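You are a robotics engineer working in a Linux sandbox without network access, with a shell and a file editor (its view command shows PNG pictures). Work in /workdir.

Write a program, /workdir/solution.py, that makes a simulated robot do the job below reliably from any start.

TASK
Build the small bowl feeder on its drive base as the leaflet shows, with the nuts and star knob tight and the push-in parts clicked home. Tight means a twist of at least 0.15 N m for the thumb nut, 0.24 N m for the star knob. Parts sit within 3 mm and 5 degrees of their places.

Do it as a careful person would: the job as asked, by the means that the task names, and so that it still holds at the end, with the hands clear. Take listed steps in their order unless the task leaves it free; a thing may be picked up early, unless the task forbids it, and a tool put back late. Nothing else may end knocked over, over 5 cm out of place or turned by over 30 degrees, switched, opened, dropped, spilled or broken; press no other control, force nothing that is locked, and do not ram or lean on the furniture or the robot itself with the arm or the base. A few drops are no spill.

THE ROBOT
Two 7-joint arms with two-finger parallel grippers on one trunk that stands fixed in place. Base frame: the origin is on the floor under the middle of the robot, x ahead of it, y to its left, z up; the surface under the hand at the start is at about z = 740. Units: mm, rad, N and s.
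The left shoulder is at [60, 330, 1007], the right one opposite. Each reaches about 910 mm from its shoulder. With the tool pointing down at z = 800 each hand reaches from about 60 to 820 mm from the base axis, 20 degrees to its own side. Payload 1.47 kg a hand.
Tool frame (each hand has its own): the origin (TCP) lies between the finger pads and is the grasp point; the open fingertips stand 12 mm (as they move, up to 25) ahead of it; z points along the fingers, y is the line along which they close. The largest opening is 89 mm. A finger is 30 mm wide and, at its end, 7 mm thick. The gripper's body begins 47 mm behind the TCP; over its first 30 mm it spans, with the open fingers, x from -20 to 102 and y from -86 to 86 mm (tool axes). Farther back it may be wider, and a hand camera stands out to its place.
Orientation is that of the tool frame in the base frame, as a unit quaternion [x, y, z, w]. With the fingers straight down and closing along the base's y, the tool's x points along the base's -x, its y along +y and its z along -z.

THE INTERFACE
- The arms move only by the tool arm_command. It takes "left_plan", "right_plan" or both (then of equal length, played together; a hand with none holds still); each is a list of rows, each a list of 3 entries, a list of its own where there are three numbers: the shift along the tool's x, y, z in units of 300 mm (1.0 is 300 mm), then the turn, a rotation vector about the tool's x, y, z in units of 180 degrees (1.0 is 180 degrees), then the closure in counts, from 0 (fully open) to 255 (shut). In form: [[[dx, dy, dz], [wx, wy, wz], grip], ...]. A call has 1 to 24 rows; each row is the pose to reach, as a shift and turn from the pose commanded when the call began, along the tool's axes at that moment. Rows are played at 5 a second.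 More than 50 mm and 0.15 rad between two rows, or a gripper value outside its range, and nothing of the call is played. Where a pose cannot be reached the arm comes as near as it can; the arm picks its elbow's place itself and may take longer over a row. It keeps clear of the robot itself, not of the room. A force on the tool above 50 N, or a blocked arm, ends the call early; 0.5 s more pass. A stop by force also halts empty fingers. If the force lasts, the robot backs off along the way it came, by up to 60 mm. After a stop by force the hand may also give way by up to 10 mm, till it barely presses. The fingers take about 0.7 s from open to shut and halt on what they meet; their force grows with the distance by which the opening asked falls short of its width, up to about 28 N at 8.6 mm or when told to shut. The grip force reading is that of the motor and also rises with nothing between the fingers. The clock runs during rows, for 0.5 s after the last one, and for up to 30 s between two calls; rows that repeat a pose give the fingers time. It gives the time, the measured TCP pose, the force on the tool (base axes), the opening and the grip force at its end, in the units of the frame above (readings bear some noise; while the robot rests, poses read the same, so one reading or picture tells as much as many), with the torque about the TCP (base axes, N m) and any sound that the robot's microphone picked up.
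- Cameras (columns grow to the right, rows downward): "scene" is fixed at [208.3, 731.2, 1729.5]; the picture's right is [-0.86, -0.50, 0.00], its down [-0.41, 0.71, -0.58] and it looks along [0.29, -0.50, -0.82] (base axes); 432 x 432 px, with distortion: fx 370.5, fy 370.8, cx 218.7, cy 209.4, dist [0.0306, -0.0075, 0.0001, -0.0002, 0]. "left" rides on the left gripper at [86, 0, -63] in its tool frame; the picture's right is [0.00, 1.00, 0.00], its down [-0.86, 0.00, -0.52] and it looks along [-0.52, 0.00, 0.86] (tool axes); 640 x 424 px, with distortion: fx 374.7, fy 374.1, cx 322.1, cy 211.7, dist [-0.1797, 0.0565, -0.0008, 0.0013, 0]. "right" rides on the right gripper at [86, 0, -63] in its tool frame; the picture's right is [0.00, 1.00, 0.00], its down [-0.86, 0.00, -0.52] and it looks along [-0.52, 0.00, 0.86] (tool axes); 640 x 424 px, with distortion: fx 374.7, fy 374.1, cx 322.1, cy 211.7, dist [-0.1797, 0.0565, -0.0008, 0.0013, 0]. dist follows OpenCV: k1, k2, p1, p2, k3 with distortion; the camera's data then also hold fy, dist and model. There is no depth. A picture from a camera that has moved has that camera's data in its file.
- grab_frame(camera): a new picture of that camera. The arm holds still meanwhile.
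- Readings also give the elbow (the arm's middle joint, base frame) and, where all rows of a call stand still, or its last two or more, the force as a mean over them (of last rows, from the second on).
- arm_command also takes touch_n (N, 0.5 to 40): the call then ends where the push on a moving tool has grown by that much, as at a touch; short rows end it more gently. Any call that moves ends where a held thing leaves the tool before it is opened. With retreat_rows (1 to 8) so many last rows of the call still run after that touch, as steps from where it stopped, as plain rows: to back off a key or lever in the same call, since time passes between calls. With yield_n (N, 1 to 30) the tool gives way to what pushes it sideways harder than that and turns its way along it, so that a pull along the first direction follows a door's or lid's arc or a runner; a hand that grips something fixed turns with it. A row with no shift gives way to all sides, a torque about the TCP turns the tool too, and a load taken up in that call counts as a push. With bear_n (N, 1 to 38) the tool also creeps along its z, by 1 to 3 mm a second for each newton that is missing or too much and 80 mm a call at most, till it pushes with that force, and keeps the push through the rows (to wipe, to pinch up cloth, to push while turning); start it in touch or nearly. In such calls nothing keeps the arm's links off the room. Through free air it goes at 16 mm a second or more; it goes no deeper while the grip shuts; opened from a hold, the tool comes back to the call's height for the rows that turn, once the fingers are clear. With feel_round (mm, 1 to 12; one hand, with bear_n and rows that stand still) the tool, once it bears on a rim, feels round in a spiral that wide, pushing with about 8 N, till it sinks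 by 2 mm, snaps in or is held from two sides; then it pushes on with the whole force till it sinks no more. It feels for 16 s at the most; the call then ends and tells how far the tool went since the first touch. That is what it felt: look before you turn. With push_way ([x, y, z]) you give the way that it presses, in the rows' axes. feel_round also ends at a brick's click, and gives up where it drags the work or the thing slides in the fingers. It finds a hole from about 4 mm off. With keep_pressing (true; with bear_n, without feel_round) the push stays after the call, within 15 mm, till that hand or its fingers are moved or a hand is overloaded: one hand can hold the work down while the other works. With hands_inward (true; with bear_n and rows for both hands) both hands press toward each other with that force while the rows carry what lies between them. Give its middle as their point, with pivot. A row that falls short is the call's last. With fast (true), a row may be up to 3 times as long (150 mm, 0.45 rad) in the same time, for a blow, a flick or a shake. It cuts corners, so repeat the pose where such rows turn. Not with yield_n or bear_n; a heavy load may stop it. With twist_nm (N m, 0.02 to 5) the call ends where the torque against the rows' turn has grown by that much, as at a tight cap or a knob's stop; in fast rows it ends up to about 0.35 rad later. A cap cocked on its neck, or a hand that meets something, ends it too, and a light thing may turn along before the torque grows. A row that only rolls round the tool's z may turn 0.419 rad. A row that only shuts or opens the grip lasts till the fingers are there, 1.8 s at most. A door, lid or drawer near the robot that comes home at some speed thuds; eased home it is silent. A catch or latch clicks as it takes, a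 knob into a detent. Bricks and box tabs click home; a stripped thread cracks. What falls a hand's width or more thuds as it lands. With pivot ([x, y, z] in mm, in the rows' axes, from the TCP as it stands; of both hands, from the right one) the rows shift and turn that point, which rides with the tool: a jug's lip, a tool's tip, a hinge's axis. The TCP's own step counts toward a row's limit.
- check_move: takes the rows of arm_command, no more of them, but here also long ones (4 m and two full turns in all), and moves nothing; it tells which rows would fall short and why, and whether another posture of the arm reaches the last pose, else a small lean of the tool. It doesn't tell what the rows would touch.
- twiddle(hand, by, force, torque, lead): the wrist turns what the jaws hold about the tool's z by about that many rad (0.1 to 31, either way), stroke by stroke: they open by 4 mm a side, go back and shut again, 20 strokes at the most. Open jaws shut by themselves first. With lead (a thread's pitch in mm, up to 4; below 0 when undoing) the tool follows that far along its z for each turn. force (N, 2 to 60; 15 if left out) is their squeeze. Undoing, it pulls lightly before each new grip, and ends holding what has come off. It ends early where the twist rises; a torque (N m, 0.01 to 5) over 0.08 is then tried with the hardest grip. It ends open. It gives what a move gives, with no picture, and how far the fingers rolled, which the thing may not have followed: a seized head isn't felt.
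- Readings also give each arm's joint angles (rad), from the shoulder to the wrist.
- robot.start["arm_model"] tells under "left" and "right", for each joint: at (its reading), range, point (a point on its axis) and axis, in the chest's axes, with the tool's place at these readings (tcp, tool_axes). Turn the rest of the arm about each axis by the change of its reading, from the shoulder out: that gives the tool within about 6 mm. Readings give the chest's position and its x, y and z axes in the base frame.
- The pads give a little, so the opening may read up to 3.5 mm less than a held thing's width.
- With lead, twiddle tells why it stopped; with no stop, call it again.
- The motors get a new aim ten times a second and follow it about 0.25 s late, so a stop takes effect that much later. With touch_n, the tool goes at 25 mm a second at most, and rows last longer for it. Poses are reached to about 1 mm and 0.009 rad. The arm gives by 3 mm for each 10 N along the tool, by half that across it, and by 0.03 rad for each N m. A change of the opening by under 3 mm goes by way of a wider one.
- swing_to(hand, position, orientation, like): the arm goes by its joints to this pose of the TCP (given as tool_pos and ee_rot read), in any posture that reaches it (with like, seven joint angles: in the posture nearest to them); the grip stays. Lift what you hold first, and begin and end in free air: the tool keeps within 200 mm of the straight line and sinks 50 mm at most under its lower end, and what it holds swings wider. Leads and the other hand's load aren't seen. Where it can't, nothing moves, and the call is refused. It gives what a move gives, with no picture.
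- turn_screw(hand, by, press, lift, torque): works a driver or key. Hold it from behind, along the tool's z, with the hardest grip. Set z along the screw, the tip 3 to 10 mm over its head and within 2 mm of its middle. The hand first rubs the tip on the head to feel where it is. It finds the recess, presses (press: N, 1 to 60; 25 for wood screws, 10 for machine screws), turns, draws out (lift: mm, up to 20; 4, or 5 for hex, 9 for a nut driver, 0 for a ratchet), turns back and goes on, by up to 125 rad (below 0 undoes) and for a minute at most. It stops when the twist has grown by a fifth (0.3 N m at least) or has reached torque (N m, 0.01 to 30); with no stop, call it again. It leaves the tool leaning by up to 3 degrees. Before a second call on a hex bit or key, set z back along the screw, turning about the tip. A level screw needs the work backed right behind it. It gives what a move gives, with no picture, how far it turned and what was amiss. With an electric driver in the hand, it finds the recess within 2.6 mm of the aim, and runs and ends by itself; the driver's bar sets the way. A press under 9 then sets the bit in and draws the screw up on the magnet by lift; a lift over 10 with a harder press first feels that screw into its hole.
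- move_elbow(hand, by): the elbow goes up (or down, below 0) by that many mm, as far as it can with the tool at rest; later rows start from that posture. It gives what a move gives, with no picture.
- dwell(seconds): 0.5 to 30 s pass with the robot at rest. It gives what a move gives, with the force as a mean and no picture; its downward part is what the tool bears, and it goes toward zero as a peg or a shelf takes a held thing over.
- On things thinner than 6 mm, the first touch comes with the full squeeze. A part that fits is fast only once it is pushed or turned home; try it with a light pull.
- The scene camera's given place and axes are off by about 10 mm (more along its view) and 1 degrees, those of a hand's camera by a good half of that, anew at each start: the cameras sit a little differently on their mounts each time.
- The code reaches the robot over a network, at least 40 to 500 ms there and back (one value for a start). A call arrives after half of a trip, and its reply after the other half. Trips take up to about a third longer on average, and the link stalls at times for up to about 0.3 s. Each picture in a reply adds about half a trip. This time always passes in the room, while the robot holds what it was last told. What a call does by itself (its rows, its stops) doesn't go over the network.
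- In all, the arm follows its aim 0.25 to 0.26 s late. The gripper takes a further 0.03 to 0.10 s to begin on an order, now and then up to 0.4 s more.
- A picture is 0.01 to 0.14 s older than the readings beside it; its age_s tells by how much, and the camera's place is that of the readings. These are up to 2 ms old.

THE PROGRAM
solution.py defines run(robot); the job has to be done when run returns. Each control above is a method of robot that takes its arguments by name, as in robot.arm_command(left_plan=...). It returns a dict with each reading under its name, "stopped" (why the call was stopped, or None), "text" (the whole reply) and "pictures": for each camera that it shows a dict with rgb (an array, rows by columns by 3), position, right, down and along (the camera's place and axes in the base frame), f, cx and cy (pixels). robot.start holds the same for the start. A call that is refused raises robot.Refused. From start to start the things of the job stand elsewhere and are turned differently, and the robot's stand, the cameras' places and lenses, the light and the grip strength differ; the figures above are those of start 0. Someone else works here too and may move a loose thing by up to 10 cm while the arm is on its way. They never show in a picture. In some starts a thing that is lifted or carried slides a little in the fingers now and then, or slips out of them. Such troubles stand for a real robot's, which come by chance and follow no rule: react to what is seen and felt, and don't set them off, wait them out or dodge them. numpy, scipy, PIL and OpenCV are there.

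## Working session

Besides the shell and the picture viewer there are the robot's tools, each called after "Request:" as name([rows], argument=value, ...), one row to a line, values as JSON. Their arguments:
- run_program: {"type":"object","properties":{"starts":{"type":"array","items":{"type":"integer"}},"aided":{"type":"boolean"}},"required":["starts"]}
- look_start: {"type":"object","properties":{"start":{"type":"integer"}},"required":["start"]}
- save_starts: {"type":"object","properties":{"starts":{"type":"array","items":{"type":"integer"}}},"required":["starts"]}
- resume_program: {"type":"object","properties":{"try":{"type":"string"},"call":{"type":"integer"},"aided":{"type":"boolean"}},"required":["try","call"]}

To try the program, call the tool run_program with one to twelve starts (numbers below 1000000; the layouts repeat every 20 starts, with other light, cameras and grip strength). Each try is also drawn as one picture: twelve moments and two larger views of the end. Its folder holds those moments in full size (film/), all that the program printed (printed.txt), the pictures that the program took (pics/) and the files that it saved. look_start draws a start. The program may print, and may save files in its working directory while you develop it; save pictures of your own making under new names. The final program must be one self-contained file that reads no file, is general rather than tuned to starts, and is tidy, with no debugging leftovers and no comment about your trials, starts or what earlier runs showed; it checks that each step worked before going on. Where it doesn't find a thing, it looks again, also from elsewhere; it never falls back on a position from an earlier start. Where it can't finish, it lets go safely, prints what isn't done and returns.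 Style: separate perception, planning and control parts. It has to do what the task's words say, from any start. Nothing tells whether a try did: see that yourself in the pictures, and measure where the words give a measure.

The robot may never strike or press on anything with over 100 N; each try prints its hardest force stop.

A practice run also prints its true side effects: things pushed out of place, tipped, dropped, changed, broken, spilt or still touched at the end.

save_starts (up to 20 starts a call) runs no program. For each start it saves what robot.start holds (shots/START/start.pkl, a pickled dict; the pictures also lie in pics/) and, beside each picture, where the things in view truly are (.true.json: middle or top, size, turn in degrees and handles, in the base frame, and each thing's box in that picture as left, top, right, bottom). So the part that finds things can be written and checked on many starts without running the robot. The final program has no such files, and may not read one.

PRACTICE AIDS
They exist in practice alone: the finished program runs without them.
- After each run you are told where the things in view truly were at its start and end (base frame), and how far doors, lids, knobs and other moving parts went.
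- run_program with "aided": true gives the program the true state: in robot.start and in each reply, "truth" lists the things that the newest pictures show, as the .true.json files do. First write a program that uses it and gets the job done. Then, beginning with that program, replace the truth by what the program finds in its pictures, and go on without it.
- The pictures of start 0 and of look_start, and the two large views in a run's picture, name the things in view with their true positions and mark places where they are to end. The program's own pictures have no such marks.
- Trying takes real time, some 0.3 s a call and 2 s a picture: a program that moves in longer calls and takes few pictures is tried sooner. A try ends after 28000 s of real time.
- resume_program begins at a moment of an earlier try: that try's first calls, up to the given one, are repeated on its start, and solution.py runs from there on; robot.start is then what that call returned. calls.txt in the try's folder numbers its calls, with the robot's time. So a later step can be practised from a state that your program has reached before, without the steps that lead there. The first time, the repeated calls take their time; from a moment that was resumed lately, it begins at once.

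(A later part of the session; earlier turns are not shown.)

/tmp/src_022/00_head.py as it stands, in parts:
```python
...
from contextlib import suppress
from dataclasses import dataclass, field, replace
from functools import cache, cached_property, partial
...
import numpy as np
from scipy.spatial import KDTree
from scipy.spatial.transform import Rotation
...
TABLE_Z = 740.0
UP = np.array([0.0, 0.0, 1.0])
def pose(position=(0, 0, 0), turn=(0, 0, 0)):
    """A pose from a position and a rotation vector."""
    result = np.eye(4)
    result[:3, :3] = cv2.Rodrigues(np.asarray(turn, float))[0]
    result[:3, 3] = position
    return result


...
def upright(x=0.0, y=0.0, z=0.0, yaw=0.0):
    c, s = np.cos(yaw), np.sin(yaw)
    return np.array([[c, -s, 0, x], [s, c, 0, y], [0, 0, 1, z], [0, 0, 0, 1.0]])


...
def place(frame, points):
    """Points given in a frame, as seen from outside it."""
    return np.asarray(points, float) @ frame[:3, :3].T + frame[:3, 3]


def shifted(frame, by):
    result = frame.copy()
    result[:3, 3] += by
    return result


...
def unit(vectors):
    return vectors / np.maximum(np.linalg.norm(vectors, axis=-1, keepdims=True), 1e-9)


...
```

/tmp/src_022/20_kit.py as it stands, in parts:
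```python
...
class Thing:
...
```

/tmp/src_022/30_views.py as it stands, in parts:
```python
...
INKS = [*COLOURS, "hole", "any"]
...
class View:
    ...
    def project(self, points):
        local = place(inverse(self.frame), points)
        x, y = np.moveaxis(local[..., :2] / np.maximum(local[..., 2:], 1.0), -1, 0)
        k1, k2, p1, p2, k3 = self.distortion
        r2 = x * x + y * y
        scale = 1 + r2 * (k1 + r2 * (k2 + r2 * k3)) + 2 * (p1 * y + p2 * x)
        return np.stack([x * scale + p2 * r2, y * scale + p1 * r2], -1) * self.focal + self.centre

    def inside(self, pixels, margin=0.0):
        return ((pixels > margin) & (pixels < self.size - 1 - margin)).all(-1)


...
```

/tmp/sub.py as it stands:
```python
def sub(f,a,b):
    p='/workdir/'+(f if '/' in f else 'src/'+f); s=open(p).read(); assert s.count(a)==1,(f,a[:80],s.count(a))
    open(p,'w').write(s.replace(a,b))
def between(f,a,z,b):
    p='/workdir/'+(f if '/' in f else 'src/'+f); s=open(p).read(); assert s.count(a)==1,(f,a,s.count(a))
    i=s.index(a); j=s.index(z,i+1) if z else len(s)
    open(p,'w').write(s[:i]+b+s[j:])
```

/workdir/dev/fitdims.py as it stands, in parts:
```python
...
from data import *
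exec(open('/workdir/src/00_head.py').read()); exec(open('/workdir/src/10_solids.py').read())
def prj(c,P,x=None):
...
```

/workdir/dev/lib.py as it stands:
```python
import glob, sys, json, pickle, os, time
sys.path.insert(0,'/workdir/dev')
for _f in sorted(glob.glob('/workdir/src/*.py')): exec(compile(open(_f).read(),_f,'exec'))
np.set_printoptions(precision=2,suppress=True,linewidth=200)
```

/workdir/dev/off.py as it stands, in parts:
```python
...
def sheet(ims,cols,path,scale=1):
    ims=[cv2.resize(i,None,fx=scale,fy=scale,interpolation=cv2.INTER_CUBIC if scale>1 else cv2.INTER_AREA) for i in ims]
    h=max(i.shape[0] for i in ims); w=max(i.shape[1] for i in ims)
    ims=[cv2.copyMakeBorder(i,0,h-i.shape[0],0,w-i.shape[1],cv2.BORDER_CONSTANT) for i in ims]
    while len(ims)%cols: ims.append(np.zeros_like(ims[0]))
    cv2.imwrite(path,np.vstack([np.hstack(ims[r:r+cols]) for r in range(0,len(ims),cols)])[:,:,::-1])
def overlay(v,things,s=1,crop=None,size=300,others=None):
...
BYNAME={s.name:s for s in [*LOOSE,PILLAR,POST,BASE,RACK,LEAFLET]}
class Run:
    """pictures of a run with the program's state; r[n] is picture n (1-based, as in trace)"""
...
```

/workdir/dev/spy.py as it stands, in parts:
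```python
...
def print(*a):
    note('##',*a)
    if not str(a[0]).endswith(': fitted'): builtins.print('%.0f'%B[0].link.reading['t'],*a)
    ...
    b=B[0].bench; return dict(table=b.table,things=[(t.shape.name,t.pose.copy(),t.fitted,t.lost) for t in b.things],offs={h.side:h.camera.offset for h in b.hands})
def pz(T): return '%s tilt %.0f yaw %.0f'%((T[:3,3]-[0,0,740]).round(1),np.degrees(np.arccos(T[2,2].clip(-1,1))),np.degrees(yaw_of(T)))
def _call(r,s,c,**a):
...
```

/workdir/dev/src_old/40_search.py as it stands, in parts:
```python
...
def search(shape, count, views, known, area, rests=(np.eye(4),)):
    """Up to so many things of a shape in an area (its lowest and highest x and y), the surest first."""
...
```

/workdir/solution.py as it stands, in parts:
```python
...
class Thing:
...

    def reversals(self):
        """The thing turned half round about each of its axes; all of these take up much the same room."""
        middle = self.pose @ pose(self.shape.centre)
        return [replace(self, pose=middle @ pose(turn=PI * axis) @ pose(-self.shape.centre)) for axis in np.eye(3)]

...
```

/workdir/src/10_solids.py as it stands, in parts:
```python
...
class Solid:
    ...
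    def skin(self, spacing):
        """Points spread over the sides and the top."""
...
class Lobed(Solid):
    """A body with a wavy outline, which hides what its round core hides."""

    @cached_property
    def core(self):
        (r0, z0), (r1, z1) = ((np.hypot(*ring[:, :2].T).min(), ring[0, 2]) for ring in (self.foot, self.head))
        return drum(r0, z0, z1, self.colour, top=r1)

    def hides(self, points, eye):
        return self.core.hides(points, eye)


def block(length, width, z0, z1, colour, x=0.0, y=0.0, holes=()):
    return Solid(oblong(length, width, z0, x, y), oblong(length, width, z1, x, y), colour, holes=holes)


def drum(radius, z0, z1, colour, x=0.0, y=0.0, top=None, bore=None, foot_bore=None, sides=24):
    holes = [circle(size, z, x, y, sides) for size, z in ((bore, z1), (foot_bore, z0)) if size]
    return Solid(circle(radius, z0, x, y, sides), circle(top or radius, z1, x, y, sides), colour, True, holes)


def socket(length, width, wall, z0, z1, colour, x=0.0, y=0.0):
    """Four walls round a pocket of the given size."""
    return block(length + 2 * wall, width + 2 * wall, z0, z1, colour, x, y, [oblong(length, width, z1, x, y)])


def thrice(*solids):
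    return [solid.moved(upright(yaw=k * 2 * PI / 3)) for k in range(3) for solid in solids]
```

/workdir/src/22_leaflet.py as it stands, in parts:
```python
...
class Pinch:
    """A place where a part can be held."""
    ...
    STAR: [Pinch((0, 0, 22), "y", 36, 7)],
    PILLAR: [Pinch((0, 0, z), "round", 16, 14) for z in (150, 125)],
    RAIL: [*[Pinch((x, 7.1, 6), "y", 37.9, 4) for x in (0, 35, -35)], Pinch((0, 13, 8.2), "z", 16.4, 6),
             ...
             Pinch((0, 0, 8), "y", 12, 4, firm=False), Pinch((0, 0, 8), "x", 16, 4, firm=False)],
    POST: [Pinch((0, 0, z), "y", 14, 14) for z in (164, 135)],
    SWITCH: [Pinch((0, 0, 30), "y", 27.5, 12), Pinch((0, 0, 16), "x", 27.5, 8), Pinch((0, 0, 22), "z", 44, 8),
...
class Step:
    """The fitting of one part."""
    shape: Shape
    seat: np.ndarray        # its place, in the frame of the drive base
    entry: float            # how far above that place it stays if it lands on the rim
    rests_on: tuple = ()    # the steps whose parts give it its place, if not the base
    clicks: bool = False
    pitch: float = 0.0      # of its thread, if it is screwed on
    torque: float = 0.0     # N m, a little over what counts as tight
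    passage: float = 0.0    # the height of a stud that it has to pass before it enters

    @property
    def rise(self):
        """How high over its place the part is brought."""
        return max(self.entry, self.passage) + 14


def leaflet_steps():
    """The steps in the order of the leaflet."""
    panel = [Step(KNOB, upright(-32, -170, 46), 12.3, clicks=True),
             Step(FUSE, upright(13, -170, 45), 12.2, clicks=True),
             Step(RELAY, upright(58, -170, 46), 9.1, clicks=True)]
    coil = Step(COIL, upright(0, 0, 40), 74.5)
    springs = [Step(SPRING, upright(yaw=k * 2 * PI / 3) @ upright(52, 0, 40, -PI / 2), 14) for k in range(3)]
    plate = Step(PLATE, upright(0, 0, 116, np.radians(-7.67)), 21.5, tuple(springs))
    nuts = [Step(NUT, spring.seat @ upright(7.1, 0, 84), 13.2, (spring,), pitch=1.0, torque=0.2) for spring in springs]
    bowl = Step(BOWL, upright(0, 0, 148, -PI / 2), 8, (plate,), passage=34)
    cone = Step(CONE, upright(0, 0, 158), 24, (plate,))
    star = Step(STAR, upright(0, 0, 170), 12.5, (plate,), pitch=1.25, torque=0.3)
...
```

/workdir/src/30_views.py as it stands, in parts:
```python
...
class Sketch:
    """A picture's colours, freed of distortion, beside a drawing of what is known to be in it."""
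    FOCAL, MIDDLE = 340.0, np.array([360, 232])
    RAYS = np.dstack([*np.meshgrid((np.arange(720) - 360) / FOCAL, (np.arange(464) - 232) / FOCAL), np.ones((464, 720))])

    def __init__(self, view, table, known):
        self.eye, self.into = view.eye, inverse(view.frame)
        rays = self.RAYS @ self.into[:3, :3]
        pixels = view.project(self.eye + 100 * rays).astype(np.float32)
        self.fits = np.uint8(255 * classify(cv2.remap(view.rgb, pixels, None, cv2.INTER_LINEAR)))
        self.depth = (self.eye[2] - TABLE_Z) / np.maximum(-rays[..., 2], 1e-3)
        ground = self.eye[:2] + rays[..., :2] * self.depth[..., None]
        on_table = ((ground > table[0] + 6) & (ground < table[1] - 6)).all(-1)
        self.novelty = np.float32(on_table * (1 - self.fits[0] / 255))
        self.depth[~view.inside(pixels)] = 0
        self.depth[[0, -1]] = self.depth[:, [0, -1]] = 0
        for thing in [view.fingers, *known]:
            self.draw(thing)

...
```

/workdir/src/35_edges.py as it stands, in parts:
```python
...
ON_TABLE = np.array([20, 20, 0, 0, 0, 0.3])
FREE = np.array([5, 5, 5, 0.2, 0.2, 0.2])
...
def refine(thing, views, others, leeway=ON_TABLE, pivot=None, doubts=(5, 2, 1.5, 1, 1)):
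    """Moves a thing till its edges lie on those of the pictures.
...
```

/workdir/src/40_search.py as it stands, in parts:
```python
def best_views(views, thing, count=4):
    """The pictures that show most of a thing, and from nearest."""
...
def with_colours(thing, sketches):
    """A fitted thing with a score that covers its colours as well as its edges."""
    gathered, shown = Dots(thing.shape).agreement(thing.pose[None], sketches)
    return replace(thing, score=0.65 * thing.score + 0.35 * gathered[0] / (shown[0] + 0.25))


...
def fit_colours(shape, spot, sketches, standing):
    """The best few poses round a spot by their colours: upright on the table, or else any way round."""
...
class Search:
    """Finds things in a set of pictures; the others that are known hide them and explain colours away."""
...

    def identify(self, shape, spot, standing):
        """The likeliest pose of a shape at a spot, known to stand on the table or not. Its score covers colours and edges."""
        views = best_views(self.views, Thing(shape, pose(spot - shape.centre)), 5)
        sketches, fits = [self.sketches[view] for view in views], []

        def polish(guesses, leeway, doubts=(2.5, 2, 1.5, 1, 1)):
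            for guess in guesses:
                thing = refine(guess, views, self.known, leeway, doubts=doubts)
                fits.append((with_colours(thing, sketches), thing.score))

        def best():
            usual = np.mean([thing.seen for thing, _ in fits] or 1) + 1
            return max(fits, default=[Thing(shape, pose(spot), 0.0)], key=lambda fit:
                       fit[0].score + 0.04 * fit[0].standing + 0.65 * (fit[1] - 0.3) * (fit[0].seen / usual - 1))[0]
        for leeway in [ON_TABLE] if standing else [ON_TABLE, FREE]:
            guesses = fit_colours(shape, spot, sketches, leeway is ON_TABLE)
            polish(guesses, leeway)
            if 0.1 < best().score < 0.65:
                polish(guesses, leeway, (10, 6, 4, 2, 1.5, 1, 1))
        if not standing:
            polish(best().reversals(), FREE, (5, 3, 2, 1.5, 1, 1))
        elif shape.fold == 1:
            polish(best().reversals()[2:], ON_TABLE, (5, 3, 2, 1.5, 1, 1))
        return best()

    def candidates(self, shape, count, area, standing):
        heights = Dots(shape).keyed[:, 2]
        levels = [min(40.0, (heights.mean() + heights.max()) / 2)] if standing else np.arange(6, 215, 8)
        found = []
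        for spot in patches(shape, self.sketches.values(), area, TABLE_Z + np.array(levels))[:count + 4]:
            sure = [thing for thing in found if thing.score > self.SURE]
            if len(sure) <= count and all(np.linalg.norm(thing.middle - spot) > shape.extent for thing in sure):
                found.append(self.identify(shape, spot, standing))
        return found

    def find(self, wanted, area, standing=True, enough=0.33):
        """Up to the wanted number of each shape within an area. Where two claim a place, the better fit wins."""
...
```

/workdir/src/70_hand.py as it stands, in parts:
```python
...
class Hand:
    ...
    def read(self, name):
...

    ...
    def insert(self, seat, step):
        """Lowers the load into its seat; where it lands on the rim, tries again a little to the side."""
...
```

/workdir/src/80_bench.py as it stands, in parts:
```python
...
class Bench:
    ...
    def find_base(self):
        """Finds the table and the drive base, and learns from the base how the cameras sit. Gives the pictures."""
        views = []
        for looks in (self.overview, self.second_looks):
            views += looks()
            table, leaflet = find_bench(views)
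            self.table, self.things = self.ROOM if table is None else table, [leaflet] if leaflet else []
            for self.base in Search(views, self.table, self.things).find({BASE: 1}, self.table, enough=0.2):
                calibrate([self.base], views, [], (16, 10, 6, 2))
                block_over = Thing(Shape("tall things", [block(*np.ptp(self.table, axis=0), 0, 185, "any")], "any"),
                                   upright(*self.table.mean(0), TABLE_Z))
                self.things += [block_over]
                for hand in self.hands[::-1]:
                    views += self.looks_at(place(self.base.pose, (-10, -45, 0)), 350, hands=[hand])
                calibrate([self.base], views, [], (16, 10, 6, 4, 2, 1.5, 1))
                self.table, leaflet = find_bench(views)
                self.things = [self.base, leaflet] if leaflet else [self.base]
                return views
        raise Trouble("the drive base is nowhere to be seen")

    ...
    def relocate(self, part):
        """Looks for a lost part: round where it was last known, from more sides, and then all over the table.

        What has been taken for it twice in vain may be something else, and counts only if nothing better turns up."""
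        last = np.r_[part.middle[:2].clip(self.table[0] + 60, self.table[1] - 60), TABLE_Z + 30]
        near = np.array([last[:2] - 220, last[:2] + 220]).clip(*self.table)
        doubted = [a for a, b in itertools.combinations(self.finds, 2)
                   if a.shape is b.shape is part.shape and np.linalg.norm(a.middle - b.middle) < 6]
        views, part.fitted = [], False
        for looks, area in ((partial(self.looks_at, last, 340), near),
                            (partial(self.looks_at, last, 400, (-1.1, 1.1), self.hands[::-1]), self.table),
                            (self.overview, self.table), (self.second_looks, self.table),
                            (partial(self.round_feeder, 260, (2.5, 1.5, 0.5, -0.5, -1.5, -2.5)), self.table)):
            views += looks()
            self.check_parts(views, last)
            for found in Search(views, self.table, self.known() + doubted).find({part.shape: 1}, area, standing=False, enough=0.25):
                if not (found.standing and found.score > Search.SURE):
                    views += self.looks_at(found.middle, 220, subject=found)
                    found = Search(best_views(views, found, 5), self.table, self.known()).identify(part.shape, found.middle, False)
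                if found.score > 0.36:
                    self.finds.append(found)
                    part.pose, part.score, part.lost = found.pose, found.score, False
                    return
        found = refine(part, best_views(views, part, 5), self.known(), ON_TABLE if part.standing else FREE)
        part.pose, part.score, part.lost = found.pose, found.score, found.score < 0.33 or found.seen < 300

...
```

View /workdir/v/a.png

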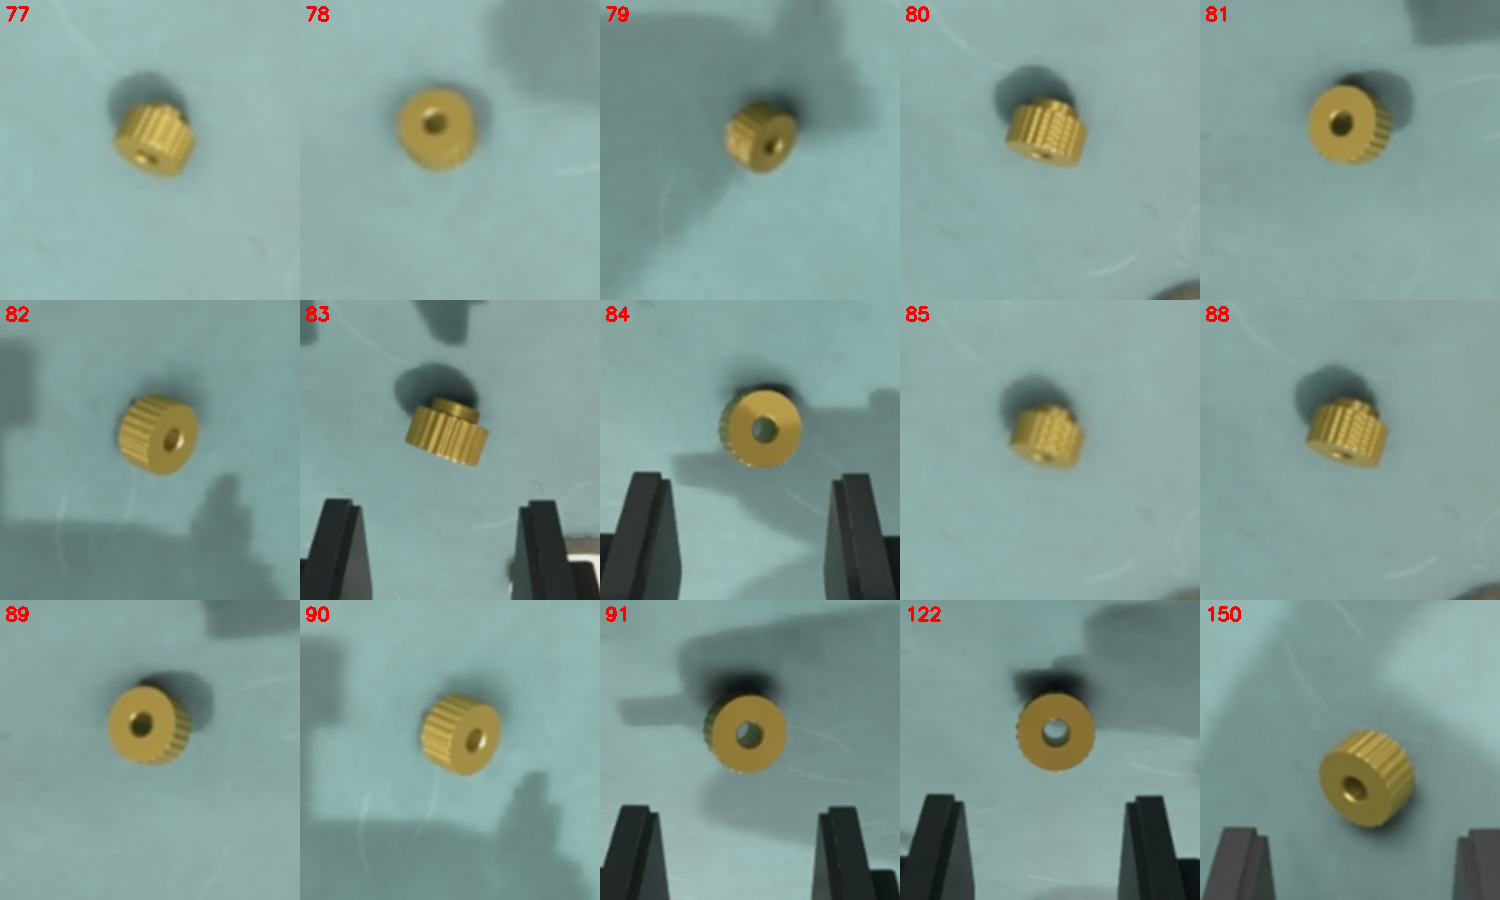

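```bash
cd /workdir; cat runs/023_start45/printed.txt | cut -c1-160; grep -n "slipped" -A70 runs/023_start45/trace.txt | grep -v "check\|feel" | tail -75 | cut -c1-170; ls runs/023_start45/film; head -c 600 runs/023_start45/calls.txt; cat dev/drops.py
```

```text
473 spring pack: the spring pack slipped out of the fingers; trying again
   found [320.3 174.8  -0. ] tilt 0 yaw 103 
1591 rail pillar: the rail pillar slipped out of the fingers; trying again
   found [483.9 236.6 266.5] tilt 136 yaw 115 
1661 rail pillar: the rail pillar is not where it was; trying again
   found [484.5 234.  263.4] tilt 136 yaw 114 LOST
2069 Stopping: the rail pillar is nowhere to be seen.
2085 Not fitted: rail pillar, rail pillar, feed rail, rail sensor, square post, level switch.
calls 611 pics 105 real 3597 cpu 604
131- 273   605     seated spring pack pic 48 [-0.2  0.1 -0. ] 0.53 79
132- 273   605     seated spring pack pic 48 [0.  0.2 0. ] 0.57 392
133- 273   605     seated spring pack pic 48 [ 0.2 -0.1 -0. ] 0.60 265
134- 273   605   inspect [ 1.2 -0.2 -0. ] angle 0.1  (np.True_, np.True_, np.True_) 
135- 273   605 ## armature plate: fitted
136- 273   605 pick thumb nut [ 479.7 -222.4    0. ] tilt 0 yaw -0 left cost 0.1 grip 0.0 lean 0 -> 0 to [532.2  97.7 124. ] tilt 0 yaw 30
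137- 277   619   confirm thumb nut pic 49 [0.2 0.3 0. ] 0.61
138- 282   627   gripped 21.7
139- 285   634   held pic 50 [0. 0. 0.] [-0. -0. -0.] 0.40 442
140- 285   634     seated spring pack pic 50 [-0.1  0.4 -0. ] 0.73 398
141- 285   634     seated spring pack pic 50 [ 0.1  0.2 -0. ] 0.57 103
142- 285   634     seated spring pack pic 50 [-0.1  0.3  0. ] 0.58 287
143- 285   634     seated armature plate pic 50 [ 0.1  0.2 -0. ] 0.44 3337
146- 294   647     seated thumb nut pic 51 [-0.3  0.8 -0. ] 0.72 312
147- 294   647     placed pic 51 1 [-0.3  0.8  5.9] (6.1) 0.72
148- 294   647     seated spring pack pic 51 [-0.1  0.2  0. ] 0.67 353
149- 294   647     seated spring pack pic 51 [-0.1  0.2  0. ] 0.51 83
150- 294   647     seated spring pack pic 51 [-0.2  0.9  0. ] 0.61 163
151- 294   647     seated armature plate pic 51 [-0.2  0.4  0. ] 0.47 2646
152- 294   647   inspect [-0.6 -0.2  5.9] angle 0.0  (np.True_, np.True_, np.False_) 
153- 302   723    call twiddle None  18.5
154- 304   792    call twiddle None  18.85
155- 308   818    call twiddle None the twist at the wrist rose to the torque asked for 0.925
156- 311   820     seated thumb nut pic 52 [-0.6  0.6 -0. ] 0.56 307
157- 311   820     placed pic 52 1 [-0.6  0.6 -0. ] (0.0) 0.56
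158- 311   820     seated spring pack pic 52 [-0.4 -0.   0. ] 0.69 191
159- 311   820     seated spring pack pic 52 [-0.2  0.1 -0. ] 0.52 400
160- 311   820     seated spring pack pic 52 [-0.6  0.5  0. ] 0.59 414
161- 311   820     seated armature plate pic 52 [-1.1  0.1  0. ] 0.53 1590
162- 311   820   inspect [-0.4 -0.4  0. ] angle 0.0  (np.True_, np.True_, np.True_) 
163- 311   820 ## thumb nut: fitted
164- 311   820 pick thumb nut [ 264.9 -238.9   -0. ] tilt 0 yaw 3 right cost 0.6 grip 0.0 lean -7 -> -7 to [460.1 153.3 124. ] tilt 0 yaw 120
--
260: 474  1591 ## rail pillar: the rail pillar slipped out of the fingers; trying again
261- 474  1591   relocate rail pillar pic 72 [386.   19.   55.3] tilt 0 yaw -135
263- 486  1620     identify rail pillar [401.6 110.5 142.7] tilt 83 yaw -71 0.34
264- 486  1620     identify rail pillar [402.6 110.2 142.5] tilt 78 yaw 128 0.34
265- 486  1620     identify rail pillar [486.8 179.  176.1] tilt 178 yaw 0 0.38
266- 486  1620     identify rail pillar [619.9 151.2 132.1] tilt 124 yaw 121 0.16
267- 486  1620     identify rail pillar [563.3 169.8 137.3] tilt 79 yaw 65 0.31
268- 486  1620     identify rail pillar [483.9 236.6 266.5] tilt 136 yaw 115 0.41
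269- 486  1620   relocated rail pillar [483.9 236.6 266.5] tilt 136 yaw 115 pic 74 
270- 486  1620 pick rail pillar [483.9 236.6 266.5] tilt 136 yaw 115 left cost 28.8 grip 1.6 lean -28 -> 30 to [448.  483.7   7.8] tilt 81 yaw -90
271- 490  1661 ## rail pillar: the rail pillar is not where it was; trying again
272- 490  1661   relocate rail pillar pic 76 [483.9 236.6 266.5] tilt 136 yaw 115
274- 501  1683     identify rail pillar [469.6 182.8 177.9] tilt 178 yaw -180 0.12
275- 501  1683     identify rail pillar [379.2  41.1 169.7] tilt 93 yaw 142 0.21
276- 501  1683     identify rail pillar [349.3  56.1 193.4] tilt 97 yaw -34 0.19
277- 501  1683     identify rail pillar [466.4 193.  160.7] tilt 87 yaw -39 0.18
278- 501  1683     identify rail pillar [380.8  45.7 171.5] tilt 96 yaw 127 0.20
280- 508  1729     identify rail pillar [438.  158.6  -0. ] tilt 0 yaw -0 0.10
281- 508  1729     identify rail pillar [502.2 171.9   0. ] tilt 0 yaw -0 0.16
282- 508  1729     identify rail pillar [479.2 179.2   0. ] tilt 0 yaw -0 0.17
283- 508  1729     identify rail pillar [478.8 179.2  -0. ] tilt 0 yaw -0 0.17
284- 508  1729     identify rail pillar [549.6 117.8  -0. ] tilt 0 yaw 0 0.12
286- 539  1822     identify rail pillar [429.1 155.    0. ] tilt 0 yaw 0 0.14
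287- 539  1822     identify rail pillar [494.3 174.1  -0. ] tilt 0 yaw -0 0.20
288- 539  1822     identify rail pillar [500.8 171.4  -0. ] tilt 0 yaw -0 0.18
289- 539  1822     identify rail pillar [551.4  95.4   0. ] tilt 0 yaw 0 0.19
290- 539  1822     identify rail pillar [494.5 174.1   0. ] tilt 0 yaw -0 0.20
292- 576  1940     identify rail pillar [428.2 154.4  -0. ] tilt 0 yaw 0 0.14
293- 576  1940     identify rail pillar [505.7 170.4  -0. ] tilt 0 yaw -0 0.19
294- 576  1940     identify rail pillar [551.3  95.5   0. ] tilt 0 yaw 0 0.19
295- 576  1940     identify rail pillar [505.1 170.5   0. ] tilt 0 yaw -0 0.19
296- 576  1940     identify rail pillar [551.3  88.2  -0. ] tilt 0 yaw -0 0.22
298- 598  2011     identify rail pillar [430.4 156.7   0. ] tilt 0 yaw 0 0.20
299- 598  2011     identify rail pillar [520.9 167.3 177.1] tilt 178 yaw 0 0.19
300- 598  2011     identify rail pillar [501.7 173.2   0. ] tilt 0 yaw -0 0.26
301- 598  2011     identify rail pillar [552.9  99.1   0. ] tilt 0 yaw 0 0.19
302- 598  2011     identify rail pillar [505.7 171.2   0. ] tilt 0 yaw 0 0.22
303- 610  2069     identify rail pillar [461.  189.1  -0. ] tilt 0 yaw 0 0.25
304- 610  2069   relocated rail pillar [484.5 234.  263.4] tilt 136 yaw 114 pic 105 LOST
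305- 610  2069 ## Stopping: the rail pillar is nowhere to be seen.
306- 611  2085 ## Not fitted: rail pillar, rail pillar, feed rail, rail sensor, square post, level switch.
307- 611  2085 settle [[0.3892, 0.4917, 0.806, 1.1599], [0.0039, 0.0047, 0.0058, 0.0101], [2.0, 3.0, 3.0, 3.0]]
00_0s.png
01_40s.png
02_102s.png
03_197s.png
04_286s.png
05_401s.png
06_593s.png
07_878s.png
08_1213s.png
09_1568s.png
10_1858s.png
11_2085s.png
1 2.5 s swing_to
2 5.0 s swing_to
3 7.9 s arm_command
4 9.2 s dwell
5 9.5 s grab_frame
6 12.8 s arm_command
7 14.1 s dwell
8 14.4 s grab_frame
9 20.1 s arm_command
10 22.6 s arm_command
11 23.9 s dwell
12 24.1 s grab_frame
13 27.5 s arm_command
14 28.8 s dwell
15 29.1 s grab_frame
16 34.8 s arm_command
17 35.8 s arm_command
18 38.7 s arm_command
19 39.9 s dwell
20 40.2 s grab_frame
21 43.5 s arm_command
22 44.8 s dwell
23 45.1 s grab_frame
24 50.8 s arm_command
25 53.2 s arm_command
26 54.5 s dwell
27 54.8 s grab_frame
28 58.1 s arm_command
29 59.4 s dwell
30 59.7 s grab_frame
31 76.9 s arm_co# offline: chains of plans for parts that have fallen somewhere near their way
from fake import *
from multiprocessing import Pool
from scipy.spatial import cKDTree, ConvexHull
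HULL={}
def rest(shape,T):
    if shape not in HULL: HULL[shape]=(ConvexHull(shape.corners).equations,shape.skin.mean(0)*[1,1,0.9 if shape is not CONE else 0.65])
    eq,c=HULL[shape]; d=-T[2,:3]; h=-(eq[:,:3]@c+eq[:,3]); d0=d
    for _ in range(30):
        k=np.argmax(eq[:,:3]@d/h); d=eq[k,:3]
    if d[2]<-0.99: d=-UP
    R=Rotation.align_vectors([-UP],[T[:3,:3]@d])[0].as_matrix()@T[:3,:3]
    P=np.eye(4); P[:3,:3]=R; P[:3,3]=np.r_[place(T,c)[:2],TABLE_Z+((shape.corners-c)@d).max()]-R@c
    return P
def chain(b,step,part):
    b.staged=None; b.failures=[]; b.beyond_grip=part; out=[]; old={t:t.pose for t in b.bench.things}; done=[]
    def transfer(step,q,p,s):
        out.append('%s%s %.0f/%.1f l%d'%('' if q is part else q.shape.name+':','seat' if s else 'tab',p.cost,p.grasp.cost,lean(p.pick)))
        if s: return done.append(1)
        q.pose=rest(q.shape,p.goal@inverse(p.grasp.pose)); b.staged=q
        out[-1]+=' ->t%d'%np.degrees(np.arccos(q.pose[2,2].clip(-1,1)))
    b.transfer=transfer
    for n in range(8):
        try: b.fetch(step,part)
        except Stuck: out.append('NONE'); break
        if done: break
    for t in old: t.pose=old[t]
    return bool(done),out
def state(name):
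    meta=pickle.load(open('/workdir/runs/%s/meta.pkl'%name,'rb'))
    return from_run(name,[k for k,m in enumerate(meta) if len(m['things'])>18][0]+1)
def f(name):
    b=state(name); rng=np.random.default_rng(int(name.split('start')[1])+SEED); res=[]
    for ks,step in enumerate(b.steps):
        part=b.part_for(step); home=part.pose.copy(); seat=b.seat(step)
        tree=cKDTree(np.vstack([place(t.pose,t.shape.skin)[:,:2] for t in b.bench.known(part)]))
        for k in range(TRIES):
            for _ in range(200):
                a=rng.uniform(0,2*PI); u=rng.uniform()**2; T=np.eye(4); T[:3,:3]=Rotation.random(rng=rng).as_matrix()
                if part.shape in (BOWL,PLATE) or rng.uniform()<.15: T=upright(yaw=rng.uniform(0,7))
                if part.shape is BOWL: T=upright(yaw=rng.uniform(0,7))
                T[:3,3]=home[:3,3]*(1-u)+seat[:3,3]*u+rng.uniform(0,130)*np.array([np.cos(a),np.sin(a),0])
                part.pose=rest(part.shape,T); pts=place(part.pose,part.shape.skin)[:,:2]
                gap=tree.query(pts)[0].min()
                if gap>2.5 and (pts>b.bench.table[0]+5).all() and (pts<b.bench.table[1]-5).all(): break
            else: continue
            P=part.pose.copy(); d=min(np.hypot(*(part.middle-a.shoulder)[:2]) for a in b.hands); t0=time.time()
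            if ONLY and part.shape.name not in ONLY: continue
            ok,out=chain(b,step,part); res.append((name,ks,P,ok,out,gap,d))
            if not ok: print('%s %-14s %s tilt %d d %d gap %d: %s %.0fs'%(name,part.shape.name,P[:2,3].round(),np.degrees(np.arccos(P[2,2].clip(-1,1))),d,gap,out,time.time()-t0),flush=True)
        part.pose=seat; part.fitted=True
    return res
ONLY=os.environ.get('ONLY') and os.environ['ONLY'].split(',')
if __name__=='__main__':
    TRIES=int(sys.argv[1]); SEED=int(sys.argv[2])
    cv2.setNumThreads(1)
    names={}
    for d in sorted(glob.glob('/workdir/runs/02[02]_*')): names[int(d.split('start')[1])%20]=os.path.basename(d)
    with Pool(2) as p: res=sum(p.map(f,sys.argv[3:] or list(names.values()),1),[])
    pickle.dump(res,open('drops%d.pkl'%SEED,'wb'))
    print(len(res),'cases, failed',sum(not r[3] for r in res),'chain lengths',np.bincount([len(r[4]) for r in res if r[3]]))
```

View /workdir/runs/023_start45/film/11_2085s.png

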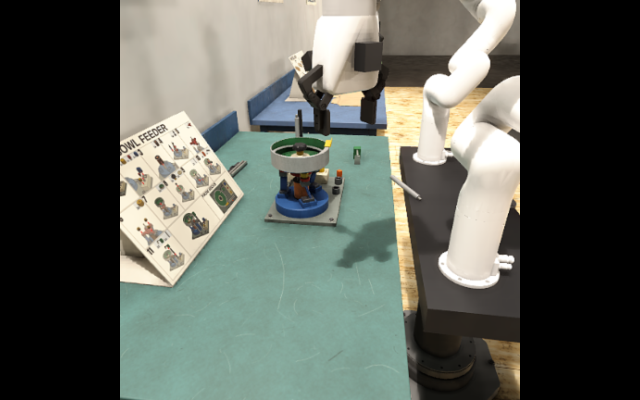

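```bash
cd /workdir; cat > /tmp/a.py <<'E'
import sys; sys.path.insert(0,'/workdir/dev')
from off import *
r=Run('023_start45')
T=pose((171,-54,748))@upright(yaw=np.radians(-153))
ims=[]
for n in range(72,106):
    v=r[n]; p=v.project(np.array([[171,-54,748.],[230,-30,748]]))
    if v.inside(p,0).any(): ims.append(overlay(v,[])); cv2.putText(ims[-1],str(n),(5,20),0,0.6,(255,0,0),2)
print(len(ims))
sheet(ims[:9],3,'/workdir/v/a.png',0.8)
E
OMP_NUM_THREADS=1 python /tmp/a.py
```

```text
21
```

View /workdir/v/a.png

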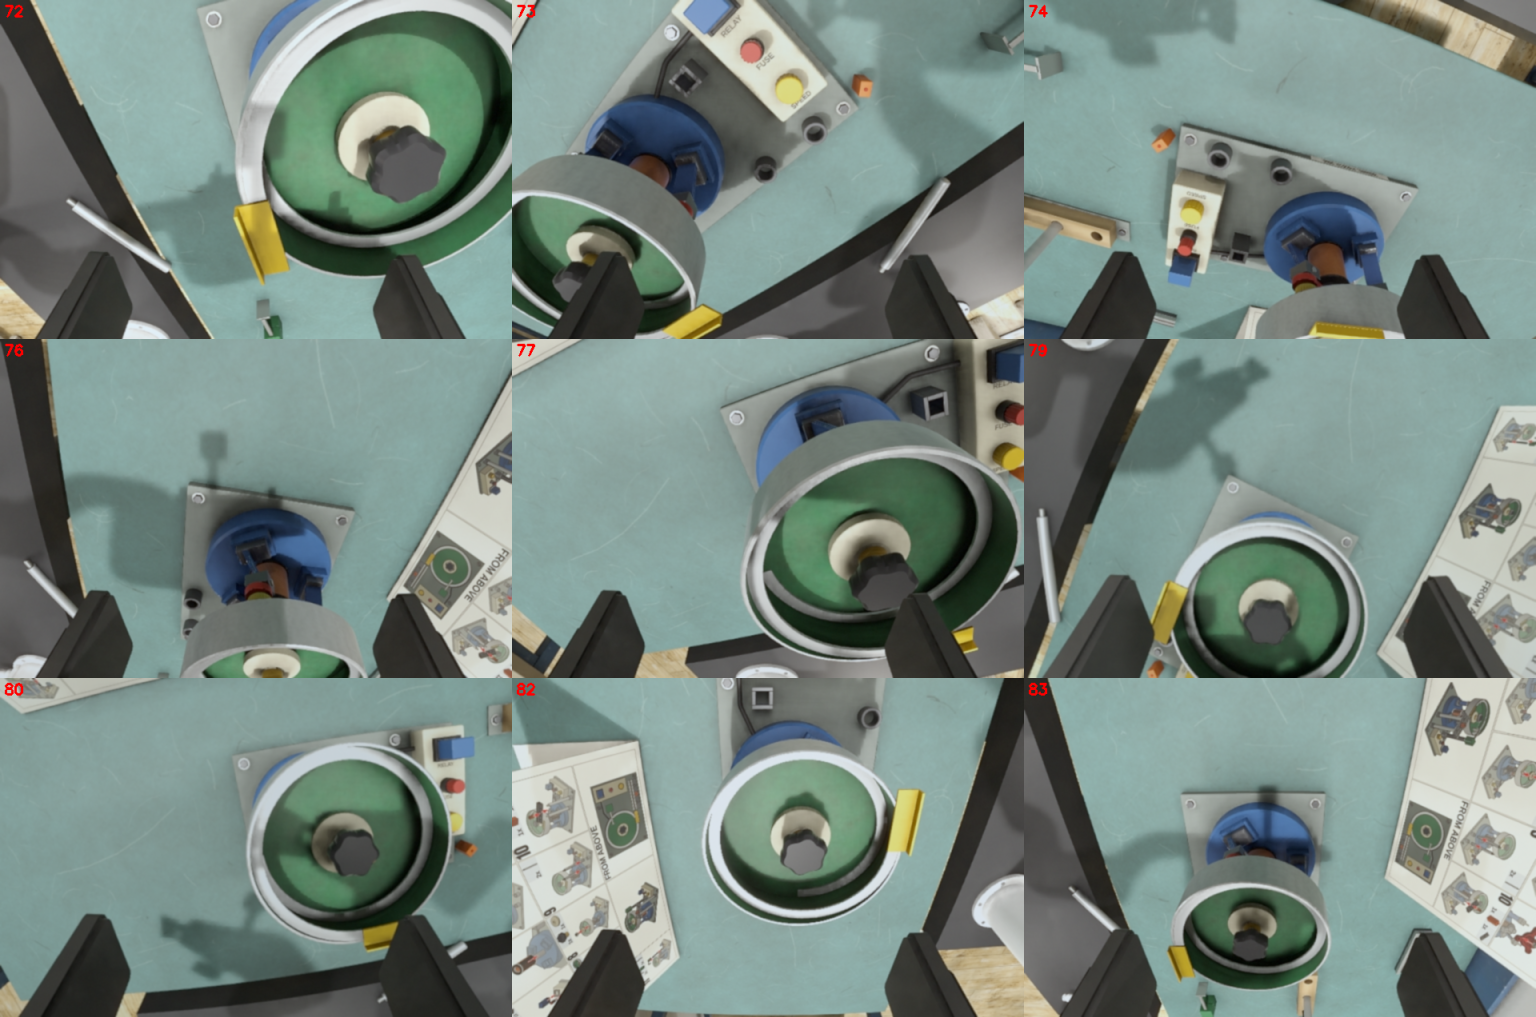

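```bash
cd /workdir; cp -r src /tmp/src_023; cat dev/cases.py; cat dev/sub.py; ls dev; sed -n 1,40p dev/fake.py
```

```text
import drops
from drops import *
def h(a):
    drops.ONLY=[a[1]]; drops.TRIES=1; drops.SEED=0
    for r in drops.f(a[0]):
        if r[3]: print('ok',a,r[2][:2,3].round(),r[4],flush=True)
if __name__=='__main__':
    cv2.setNumThreads(1)
    with Pool(2) as p: p.map(h,[('022_start37','relay'),('020_start35','relay'),('020_start34','centre cone')],1)
def sub(f,a,b):
    p='/workdir/'+(f if '/' in f else 'src/'+f); s=open(p).read(); assert s.count(a)==1,(f,a[:80],s.count(a))
    open(p,'w').write(s.replace(a,b))
def between(f,a,z,b):
    p='/workdir/'+(f if '/' in f else 'src/'+f); s=open(p).read(); assert s.count(a)==1,(f,a,s.count(a))
    i=s.index(a); j=s.index(z,i+1) if z else len(s)
    open(p,'w').write(s[:i]+b+s[j:])
all.py
all2.py
askews.py
b1.py
b2.py
b3.py
b4.py
b5.py
ba.py
ba4.pkl
base.pkl
boot.py
build.py
c1.py
c2.py
c3.py
c4.py
cal2.py
cal3.py
cam.py
cases.py
data.py
dims2.py
drops.py
drops0.txt
e1.py
e10.py
e11.py
e12.py
e2.py
e3.py
e4.py
e5.py
e6.py
e7.py
e8.py
e9.py
fake.py
feels.py
fitdims.py
flips.py
held.py
held2.py
lib.py
m_base.py
m_parts.py
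mk.py
mot.py
moved.py
names.py
off.py
pics.py
r17.py
r18.py
rail5.py
rests.py
rwhy.py
scene.py
slips.py
spy.py
src_old
stand.py
stats.py
sub.py
t.py
t1.py
t17.py
t18.py
t19.py
t2.py
t20.py
t21.py
t22.py
t23.py
t3.py
t4.py
tp.py
tr.sh
why.py
x5.pkl
x_cone.py
xl.py
xlib.py
from off import *
class Fake:
    def __init__(s,n):
        s.start=pickle.load(open('/workdir/shots/%d/start.pkl'%(n%20),'rb'))
def builder(n,things,table):
    b=Builder(Fake(n)); b.link.reading=dict(b.link.reading)
    for h in b.hands.values():
        b.link.reading[h.side+'_tool_pos']=h.arm.waiting[:3,3]; b.link.reading[h.side+'_ee_rot']=Rotation.from_matrix(h.arm.waiting[:3,:3]).as_quat()
    b.bench.things=things; b.bench.table=table; b.bench.base=[t for t in things if t.shape is BASE][0]
    for step in b.steps:
        c=[t for t in things if t.shape is step.shape and t.fitted and distance(t.pose,b.bench.base.pose@step.seat)<8]
        if c: b.parts[step]=c[0]
    return b
def from_run(name,pic=None):
    m=pickle.load(open('/workdir/runs/%s/meta.pkl'%name,'rb'))[-1 if pic is None else pic-1]
    return builder(int(name.split('start')[1]),[Thing(BYNAME[a],p,fitted=c) for a,p,c,d in m['things'] if a in BYNAME],m['table'])
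def lean(T): return round(np.degrees(np.arccos(-T[2,2].clip(-1,1)))*np.sign(-T[2,0] or 1))
def show(b,step,part):
    t0=time.time()
    p,s=b.choose(step,part)
    if p: return '%s cost %.1f grip %.1f lean %d skew %d %s %.1fs'%('seat' if s else 'table',p.cost,p.grasp.cost,lean(p.pick),np.degrees(np.arcsin(p.pick[2,1])),b.hands[p.arm].side[0],time.time()-t0)
    return 'NONE %.1fs'%(time.time()-t0)
```

```bash
cd /workdir; cat > /tmp/e.py <<'E'
exec(open('/workdir/dev/sub.py').read())
sub('00_head.py','dataclass, field, replace','dataclass, replace')
sub('00_head.py','from scipy.spatial import KDTree','from scipy.spatial import ConvexHull, KDTree')
sub('10_solids.py','''    @cached_property
    def faces(self):
        """All faces' corners''','''    @cached_property
    def rests(self):
        """The outward normals of the sides on which it can lie without toppling."""
        planes, middle = ConvexHull(self.corners).equations, self.skin.mean(0)
        feet = middle - planes[:, :3] * (planes @ np.r_[middle, 1])[:, None]
        return planes[(feet @ planes[:, :3].T + planes[:, 3]).max(1) < 0.5, :3]

    @cached_property
    def faces(self):
        """All faces' corners''')
sub('20_kit.py','''    def reversals(self):''','''    @property
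    def elevation(self):
        """How high its lowest point is over the table."""
        return place(self.pose, self.shape.corners)[:, 2].min() - TABLE_Z

    def laid(self):
        """The thing tipped on to the table, on each of the two nearest sides that it can lie on."""
        normals, found = self.shape.rests @ self.pose[:3, :3].T, []
        while len(found) < 2 and normals[:, 2].min(initial=1) < -0.7:
            down = normals[normals[:, 2].argmin()]
            turn = unit(np.cross(UP, down)) * np.arccos(min(1.0, -down[2]))
            tipped = replace(self, pose=pose(self.middle, turn) @ pose(-self.middle) @ self.pose)
            found.append(replace(self, pose=shifted(tipped.pose, -tipped.elevation * UP)))
            normals = normals[normals @ down < 0.92]
        return found

    def reversals(self):''')
sub('22_leaflet.py','''for z in (150, 125)],''','''for z in (150, 125)] + [Pinch((0, 0, 65), "round", 16, 7, firm=False)],''')
sub('22_leaflet.py','''for z in (164, 135)],''','''for z in (164, 135)] + [Pinch((0, 0, 65), "y", 14, 7, firm=False)],''')
sub('30_views.py','''        self.novelty = np.float32(on_table * (1 - self.fits[0] / 255))
''','''        on_stand = (ground[..., 0] < table[0, 0] + 6) & (np.abs(ground[..., :2]) < self.STAND).all(-1)
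        bare, grey, dark = self.fits[[INKS.index(colour) for colour in ("table", "grey", "dark")]] / 255
        self.novelty = np.float32(on_table * (1 - bare) + on_stand * grey * (1 - dark))
''')
sub('30_views.py','''    FOCAL, MIDDLE = 340.0, np.array([360, 232])
''','''    FOCAL, MIDDLE = 340.0, np.array([360, 232])
    STAND = 250.0           # how far the dark top of the robot's stand is free of the arms; it is level with the table
''')
between('40_search.py','    def identify(self, shape, spot, standing):','    def candidates(','''    @cached_property
    def surfaces(self):
        return KDTree(np.vstack([place(thing.pose, thing.shape.skin) for thing in self.known] + [np.zeros((1, 3))]))

    def afloat(self, thing):
        """Whether a thing would hang in the air, clear of the table and of all that is known."""
        return thing.elevation > 6 and self.surfaces.query(place(thing.pose, thing.shape.skin), distance_upper_bound=8)[0].min() > 8

    def identify(self, shape, spot, standing, hints=()):
        """The likeliest pose of a shape at a spot, known to stand on the table or not. Its score covers colours and edges."""
        views = best_views(self.views, Thing(shape, pose(spot - shape.centre)), 5)
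        sketches, fits = [self.sketches[view] for view in views], []

        def polish(guesses, leeway, doubts=(2.5, 2, 1.5, 1, 1)):
            for guess in guesses:
                lying = leeway is ON_TABLE and not guess.standing
                edges = refine(guess, views, self.known, leeway, pose(guess.middle) if lying else None, doubts)
                thing = with_colours(edges, sketches)
                fits.append((replace(thing, score=thing.score - 0.15 * self.afloat(thing)), edges.score))

        def ranked():
            usual = np.mean([thing.seen for thing, _ in fits] or 1) + 1
            merits = [thing.score + 0.04 * (abs(thing.elevation) < 0.01) + 0.65 * (edges - 0.3) * (thing.seen / usual - 1)
                      for thing, edges in fits]
            return [fits[k][0] for k in np.argsort(merits)[::-1]] + [Thing(shape, pose(spot), 0.0)]
        polish(hints, FREE)
        for leeway in [ON_TABLE] if standing else [ON_TABLE, FREE]:
            guesses = fit_colours(shape, spot, sketches, leeway is ON_TABLE)
            polish(guesses, leeway)
            if 0.1 < ranked()[0].score < 0.65:
                polish(guesses, leeway, (10, 6, 4, 2, 1.5, 1, 1))
        if not standing:
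            polish(ranked()[0].reversals(), FREE, (5, 3, 2, 1.5, 1, 1))
            polish([laid for thing in ranked()[:4] if thing.elevation < 10 for laid in thing.laid()], ON_TABLE, (5, 3, 2, 1.5, 1, 1))
        elif shape.fold == 1:
            polish(ranked()[0].reversals()[2:], ON_TABLE, (5, 3, 2, 1.5, 1, 1))
        return ranked()[0]

''')
between('80_bench.py','        near = np.array([last[:2] - 220','        doubted =','''        anywhere = self.table - [[part.shape.extent, 0], [0, 0]]
        near = np.array([last[:2] - 250, last[:2] + 250]).clip(*anywhere)
''')
between('80_bench.py','                            (partial(self.looks_at, last, 400, (-1.1','            views += looks()\n            self.check','''                            (partial(self.looks_at, last, 400, (-1.1, 1.1), self.hands[::-1]), anywhere),
                            (self.overview, anywhere), (self.second_looks, anywhere),
                            (partial(self.round_feeder, 260, (2.5, 1.5, 0.5, -0.5, -1.5, -2.5)), anywhere)):
''')
sub('80_bench.py','''.identify(part.shape, found.middle, False)''','''.identify(part.shape, found.middle, False, [found])''')
E
python /tmp/e.py
cat > dev/reloc.py <<'E'
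# replays the first stage(s) of each relocation
import sys; sys.path.insert(0,'/workdir/dev')
from off import *
from multiprocessing import Pool
def pz(T): return '%s tilt %.0f'%((T[:3,3]-[0,0,740]).round(1),np.degrees(np.arccos(T[2,2].clip(-1,1))))
def events(name):
    L=open('/workdir/runs/%s/trace.txt'%name).read().split('\n'); out=[]
    for l in L:
        m=re.search(r'relocate (.*) pic (\d+) \[(.*)\]',l)
        if m: cur=[m[1],int(m[2]),np.array(m[3].split(),float)]
        m=re.search(r'relocated (.*) \[(.*)\] tilt (\d+) yaw (\S+) pic (\d+)',l)
        if m: out.append((name,*cur,np.array(m[2].split(),float),int(m[3]),int(m[5])))
    return out
def job(e):
    name,sh,a,last,res,tilt,b=e; r=Run(name); shape=BYNAME[sh]; t0=time.time()
    views=[r[n] for n in range(a,min(b,a+5)+1)]; v=views[-1]; table=v.m['table']
    known=[t for t in v.things if not t.lost]
    anywhere=table-[[shape.extent,0],[0,0]]; near=np.array([last[:2]-250,last[:2]+250]).clip(*anywhere)
    out='%s %-13s was %s tilt %d (%d pics) |'%(name,sh,res,tilt,b-a+1)
    for f in Search(views[:3],table,known).find({shape:1},near,standing=False,enough=0.25):
        out+=' %s %.2f'%(pz(f.pose),f.score)
        if len(views)>3:
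            f=Search(best_views(views,f,5),table,known).identify(shape,f.middle,False,[f]); out+=' -> %s %.2f'%(pz(f.pose),f.score)
        out+=' el %.1f'%f.elevation+' DIFF'*bool(np.linalg.norm(f.pose[:3,3]-[0,0,740]-res)>2)
    print(out,'%.0fs'%(time.time()-t0),flush=True)
if __name__=='__main__':
    cv2.setNumThreads(1)
    ev=[e for p in sys.argv[1:] for d in sorted(glob.glob('/workdir/runs/'+p)) for e in events(os.path.basename(d))[:7]]
    print(len(ev))
    with Pool(2) as p: p.map(job,ev,1)
E
OMP_NUM_THREADS=1 timeout 560 python dev/reloc.py '023_start51' '023_start45'
```

```text
10
023_start45 rail pillar   was [483.9 236.6 266.5] tilt 136 (3 pics) | 20sTraceback (most recent call last):
  File "/tmp/e.py", line 4, in <module>
    sub('10_solids.py','''    @cached_property
    ~~~^^^^^^^^^^^^^^^^^^^^^^^^^^^^^^^^^^^^^^^
        def faces(self):
        ^^^^^^^^^^^^^^^^
    ...<8 lines>...
        def faces(self):
        ^^^^^^^^^^^^^^^^
            """All faces' corners''')
            ^^^^^^^^^^^^^^^^^^^^^^^^^
  File "<string>", line 2, in sub
AssertionError: ('10_solids.py', '    @cached_property\n    def faces(self):\n        """All faces\' corners', 0)
multiprocessing.pool.RemoteTraceback: 
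"""
Traceback (most recent call last):
  File "/workdir/dev/reloc.py", line 23, in job
    f=Search(best_views(views,f,5),table,known).identify(shape,f.middle,False,[f]); out+=' -> %s %.2f'%(pz(f.pose),f.score)
TypeError: Search.identify() takes 4 positional arguments but 5 were given
"""

The above exception was the direct cause of the following exception:

Traceback (most recent call last):
  File "/workdir/dev/reloc.py", line 30, in <module>
    with Pool(2) as p: p.map(job,ev,1)
                       ~~~~~^^^^^^^^^^
TypeError: Search.identify() takes 4 positional arguments but 5 were given
```

```bash
cd /workdir; sed -i "2,3d" /tmp/e.py; sed -i "s/sub('10_solids.py'/sub('20_kit.py'/" /tmp/e.py; grep -c "def faces(self)" src/10_solids.py src/20_kit.py; python /tmp/e.py && OMP_NUM_THREADS=1 timeout 560 python dev/reloc.py '023_start51' '023_start45'
```

```text
src/10_solids.py:1
src/20_kit.py:1
10
023_start51 relay         was [347.   -4.7   0. ] tilt 0 (3 pics) | [346.9  -4.7   0. ] tilt 0 0.64 el -0.0 15s
023_start51 fuse          was [ 556.9 -134.     8.5] tilt 89 (6 pics) | [ 557.  -134.1    9. ] tilt 93 0.64 -> [ 557.2 -133.9    9. ] tilt 93 0.63 el -0.0 16s
023_start51 spring pack   was [333.6 103.2  -0. ] tilt 0 (3 pics) | [333.7 103.1  -0. ] tilt 0 0.58 el -0.0 15s
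023_start51 thumb nut     was [ 307.  -192.6   -0. ] tilt 0 (3 pics) | [ 306.8 -192.6    0. ] tilt 0 0.73 el -0.0 15s
023_start51 thumb nut     was [ 678.9 -398.     2.3] tilt 21 (6 pics) | [ 674.1 -403.1   19.6] tilt 159 0.61 -> [ 673.8 -403.    19.8] tilt 157 0.57 el 1.9 DIFF 18s
023_start51 thumb nut     was [ 673.9 -403.    20.1] tilt 156 (6 pics) | [ 671.  -404.1    4.8] tilt 48 0.73 -> [ 671.  -404.1    4.8] tilt 48 0.72 el -0.0 DIFF 21s
023_start51 thumb nut     was [ 673.5 -402.9   20. ] tilt 155 (30 pics) | [ 673.5 -403.    20. ] tilt 154 0.59 -> [ 670.8 -403.9    4.8] tilt 48 0.73 el -0.0 DIFF 13s
023_start45 rail pillar   was [483.9 236.6 266.5] tilt 136 (3 pics) | [ 214.1 -130.4    7.8] tilt 90 0.70 el -0.0 DIFF 4s
023_start45 spring pack   was [320.3 174.8  -0. ] tilt 0 (3 pics) | [320.2 174.8  -0. ] tilt 0 0.61 el -0.0 23s
023_start45 rail pillar   was [484.5 234.  263.4] tilt 136 (30 pics) | 14s
```

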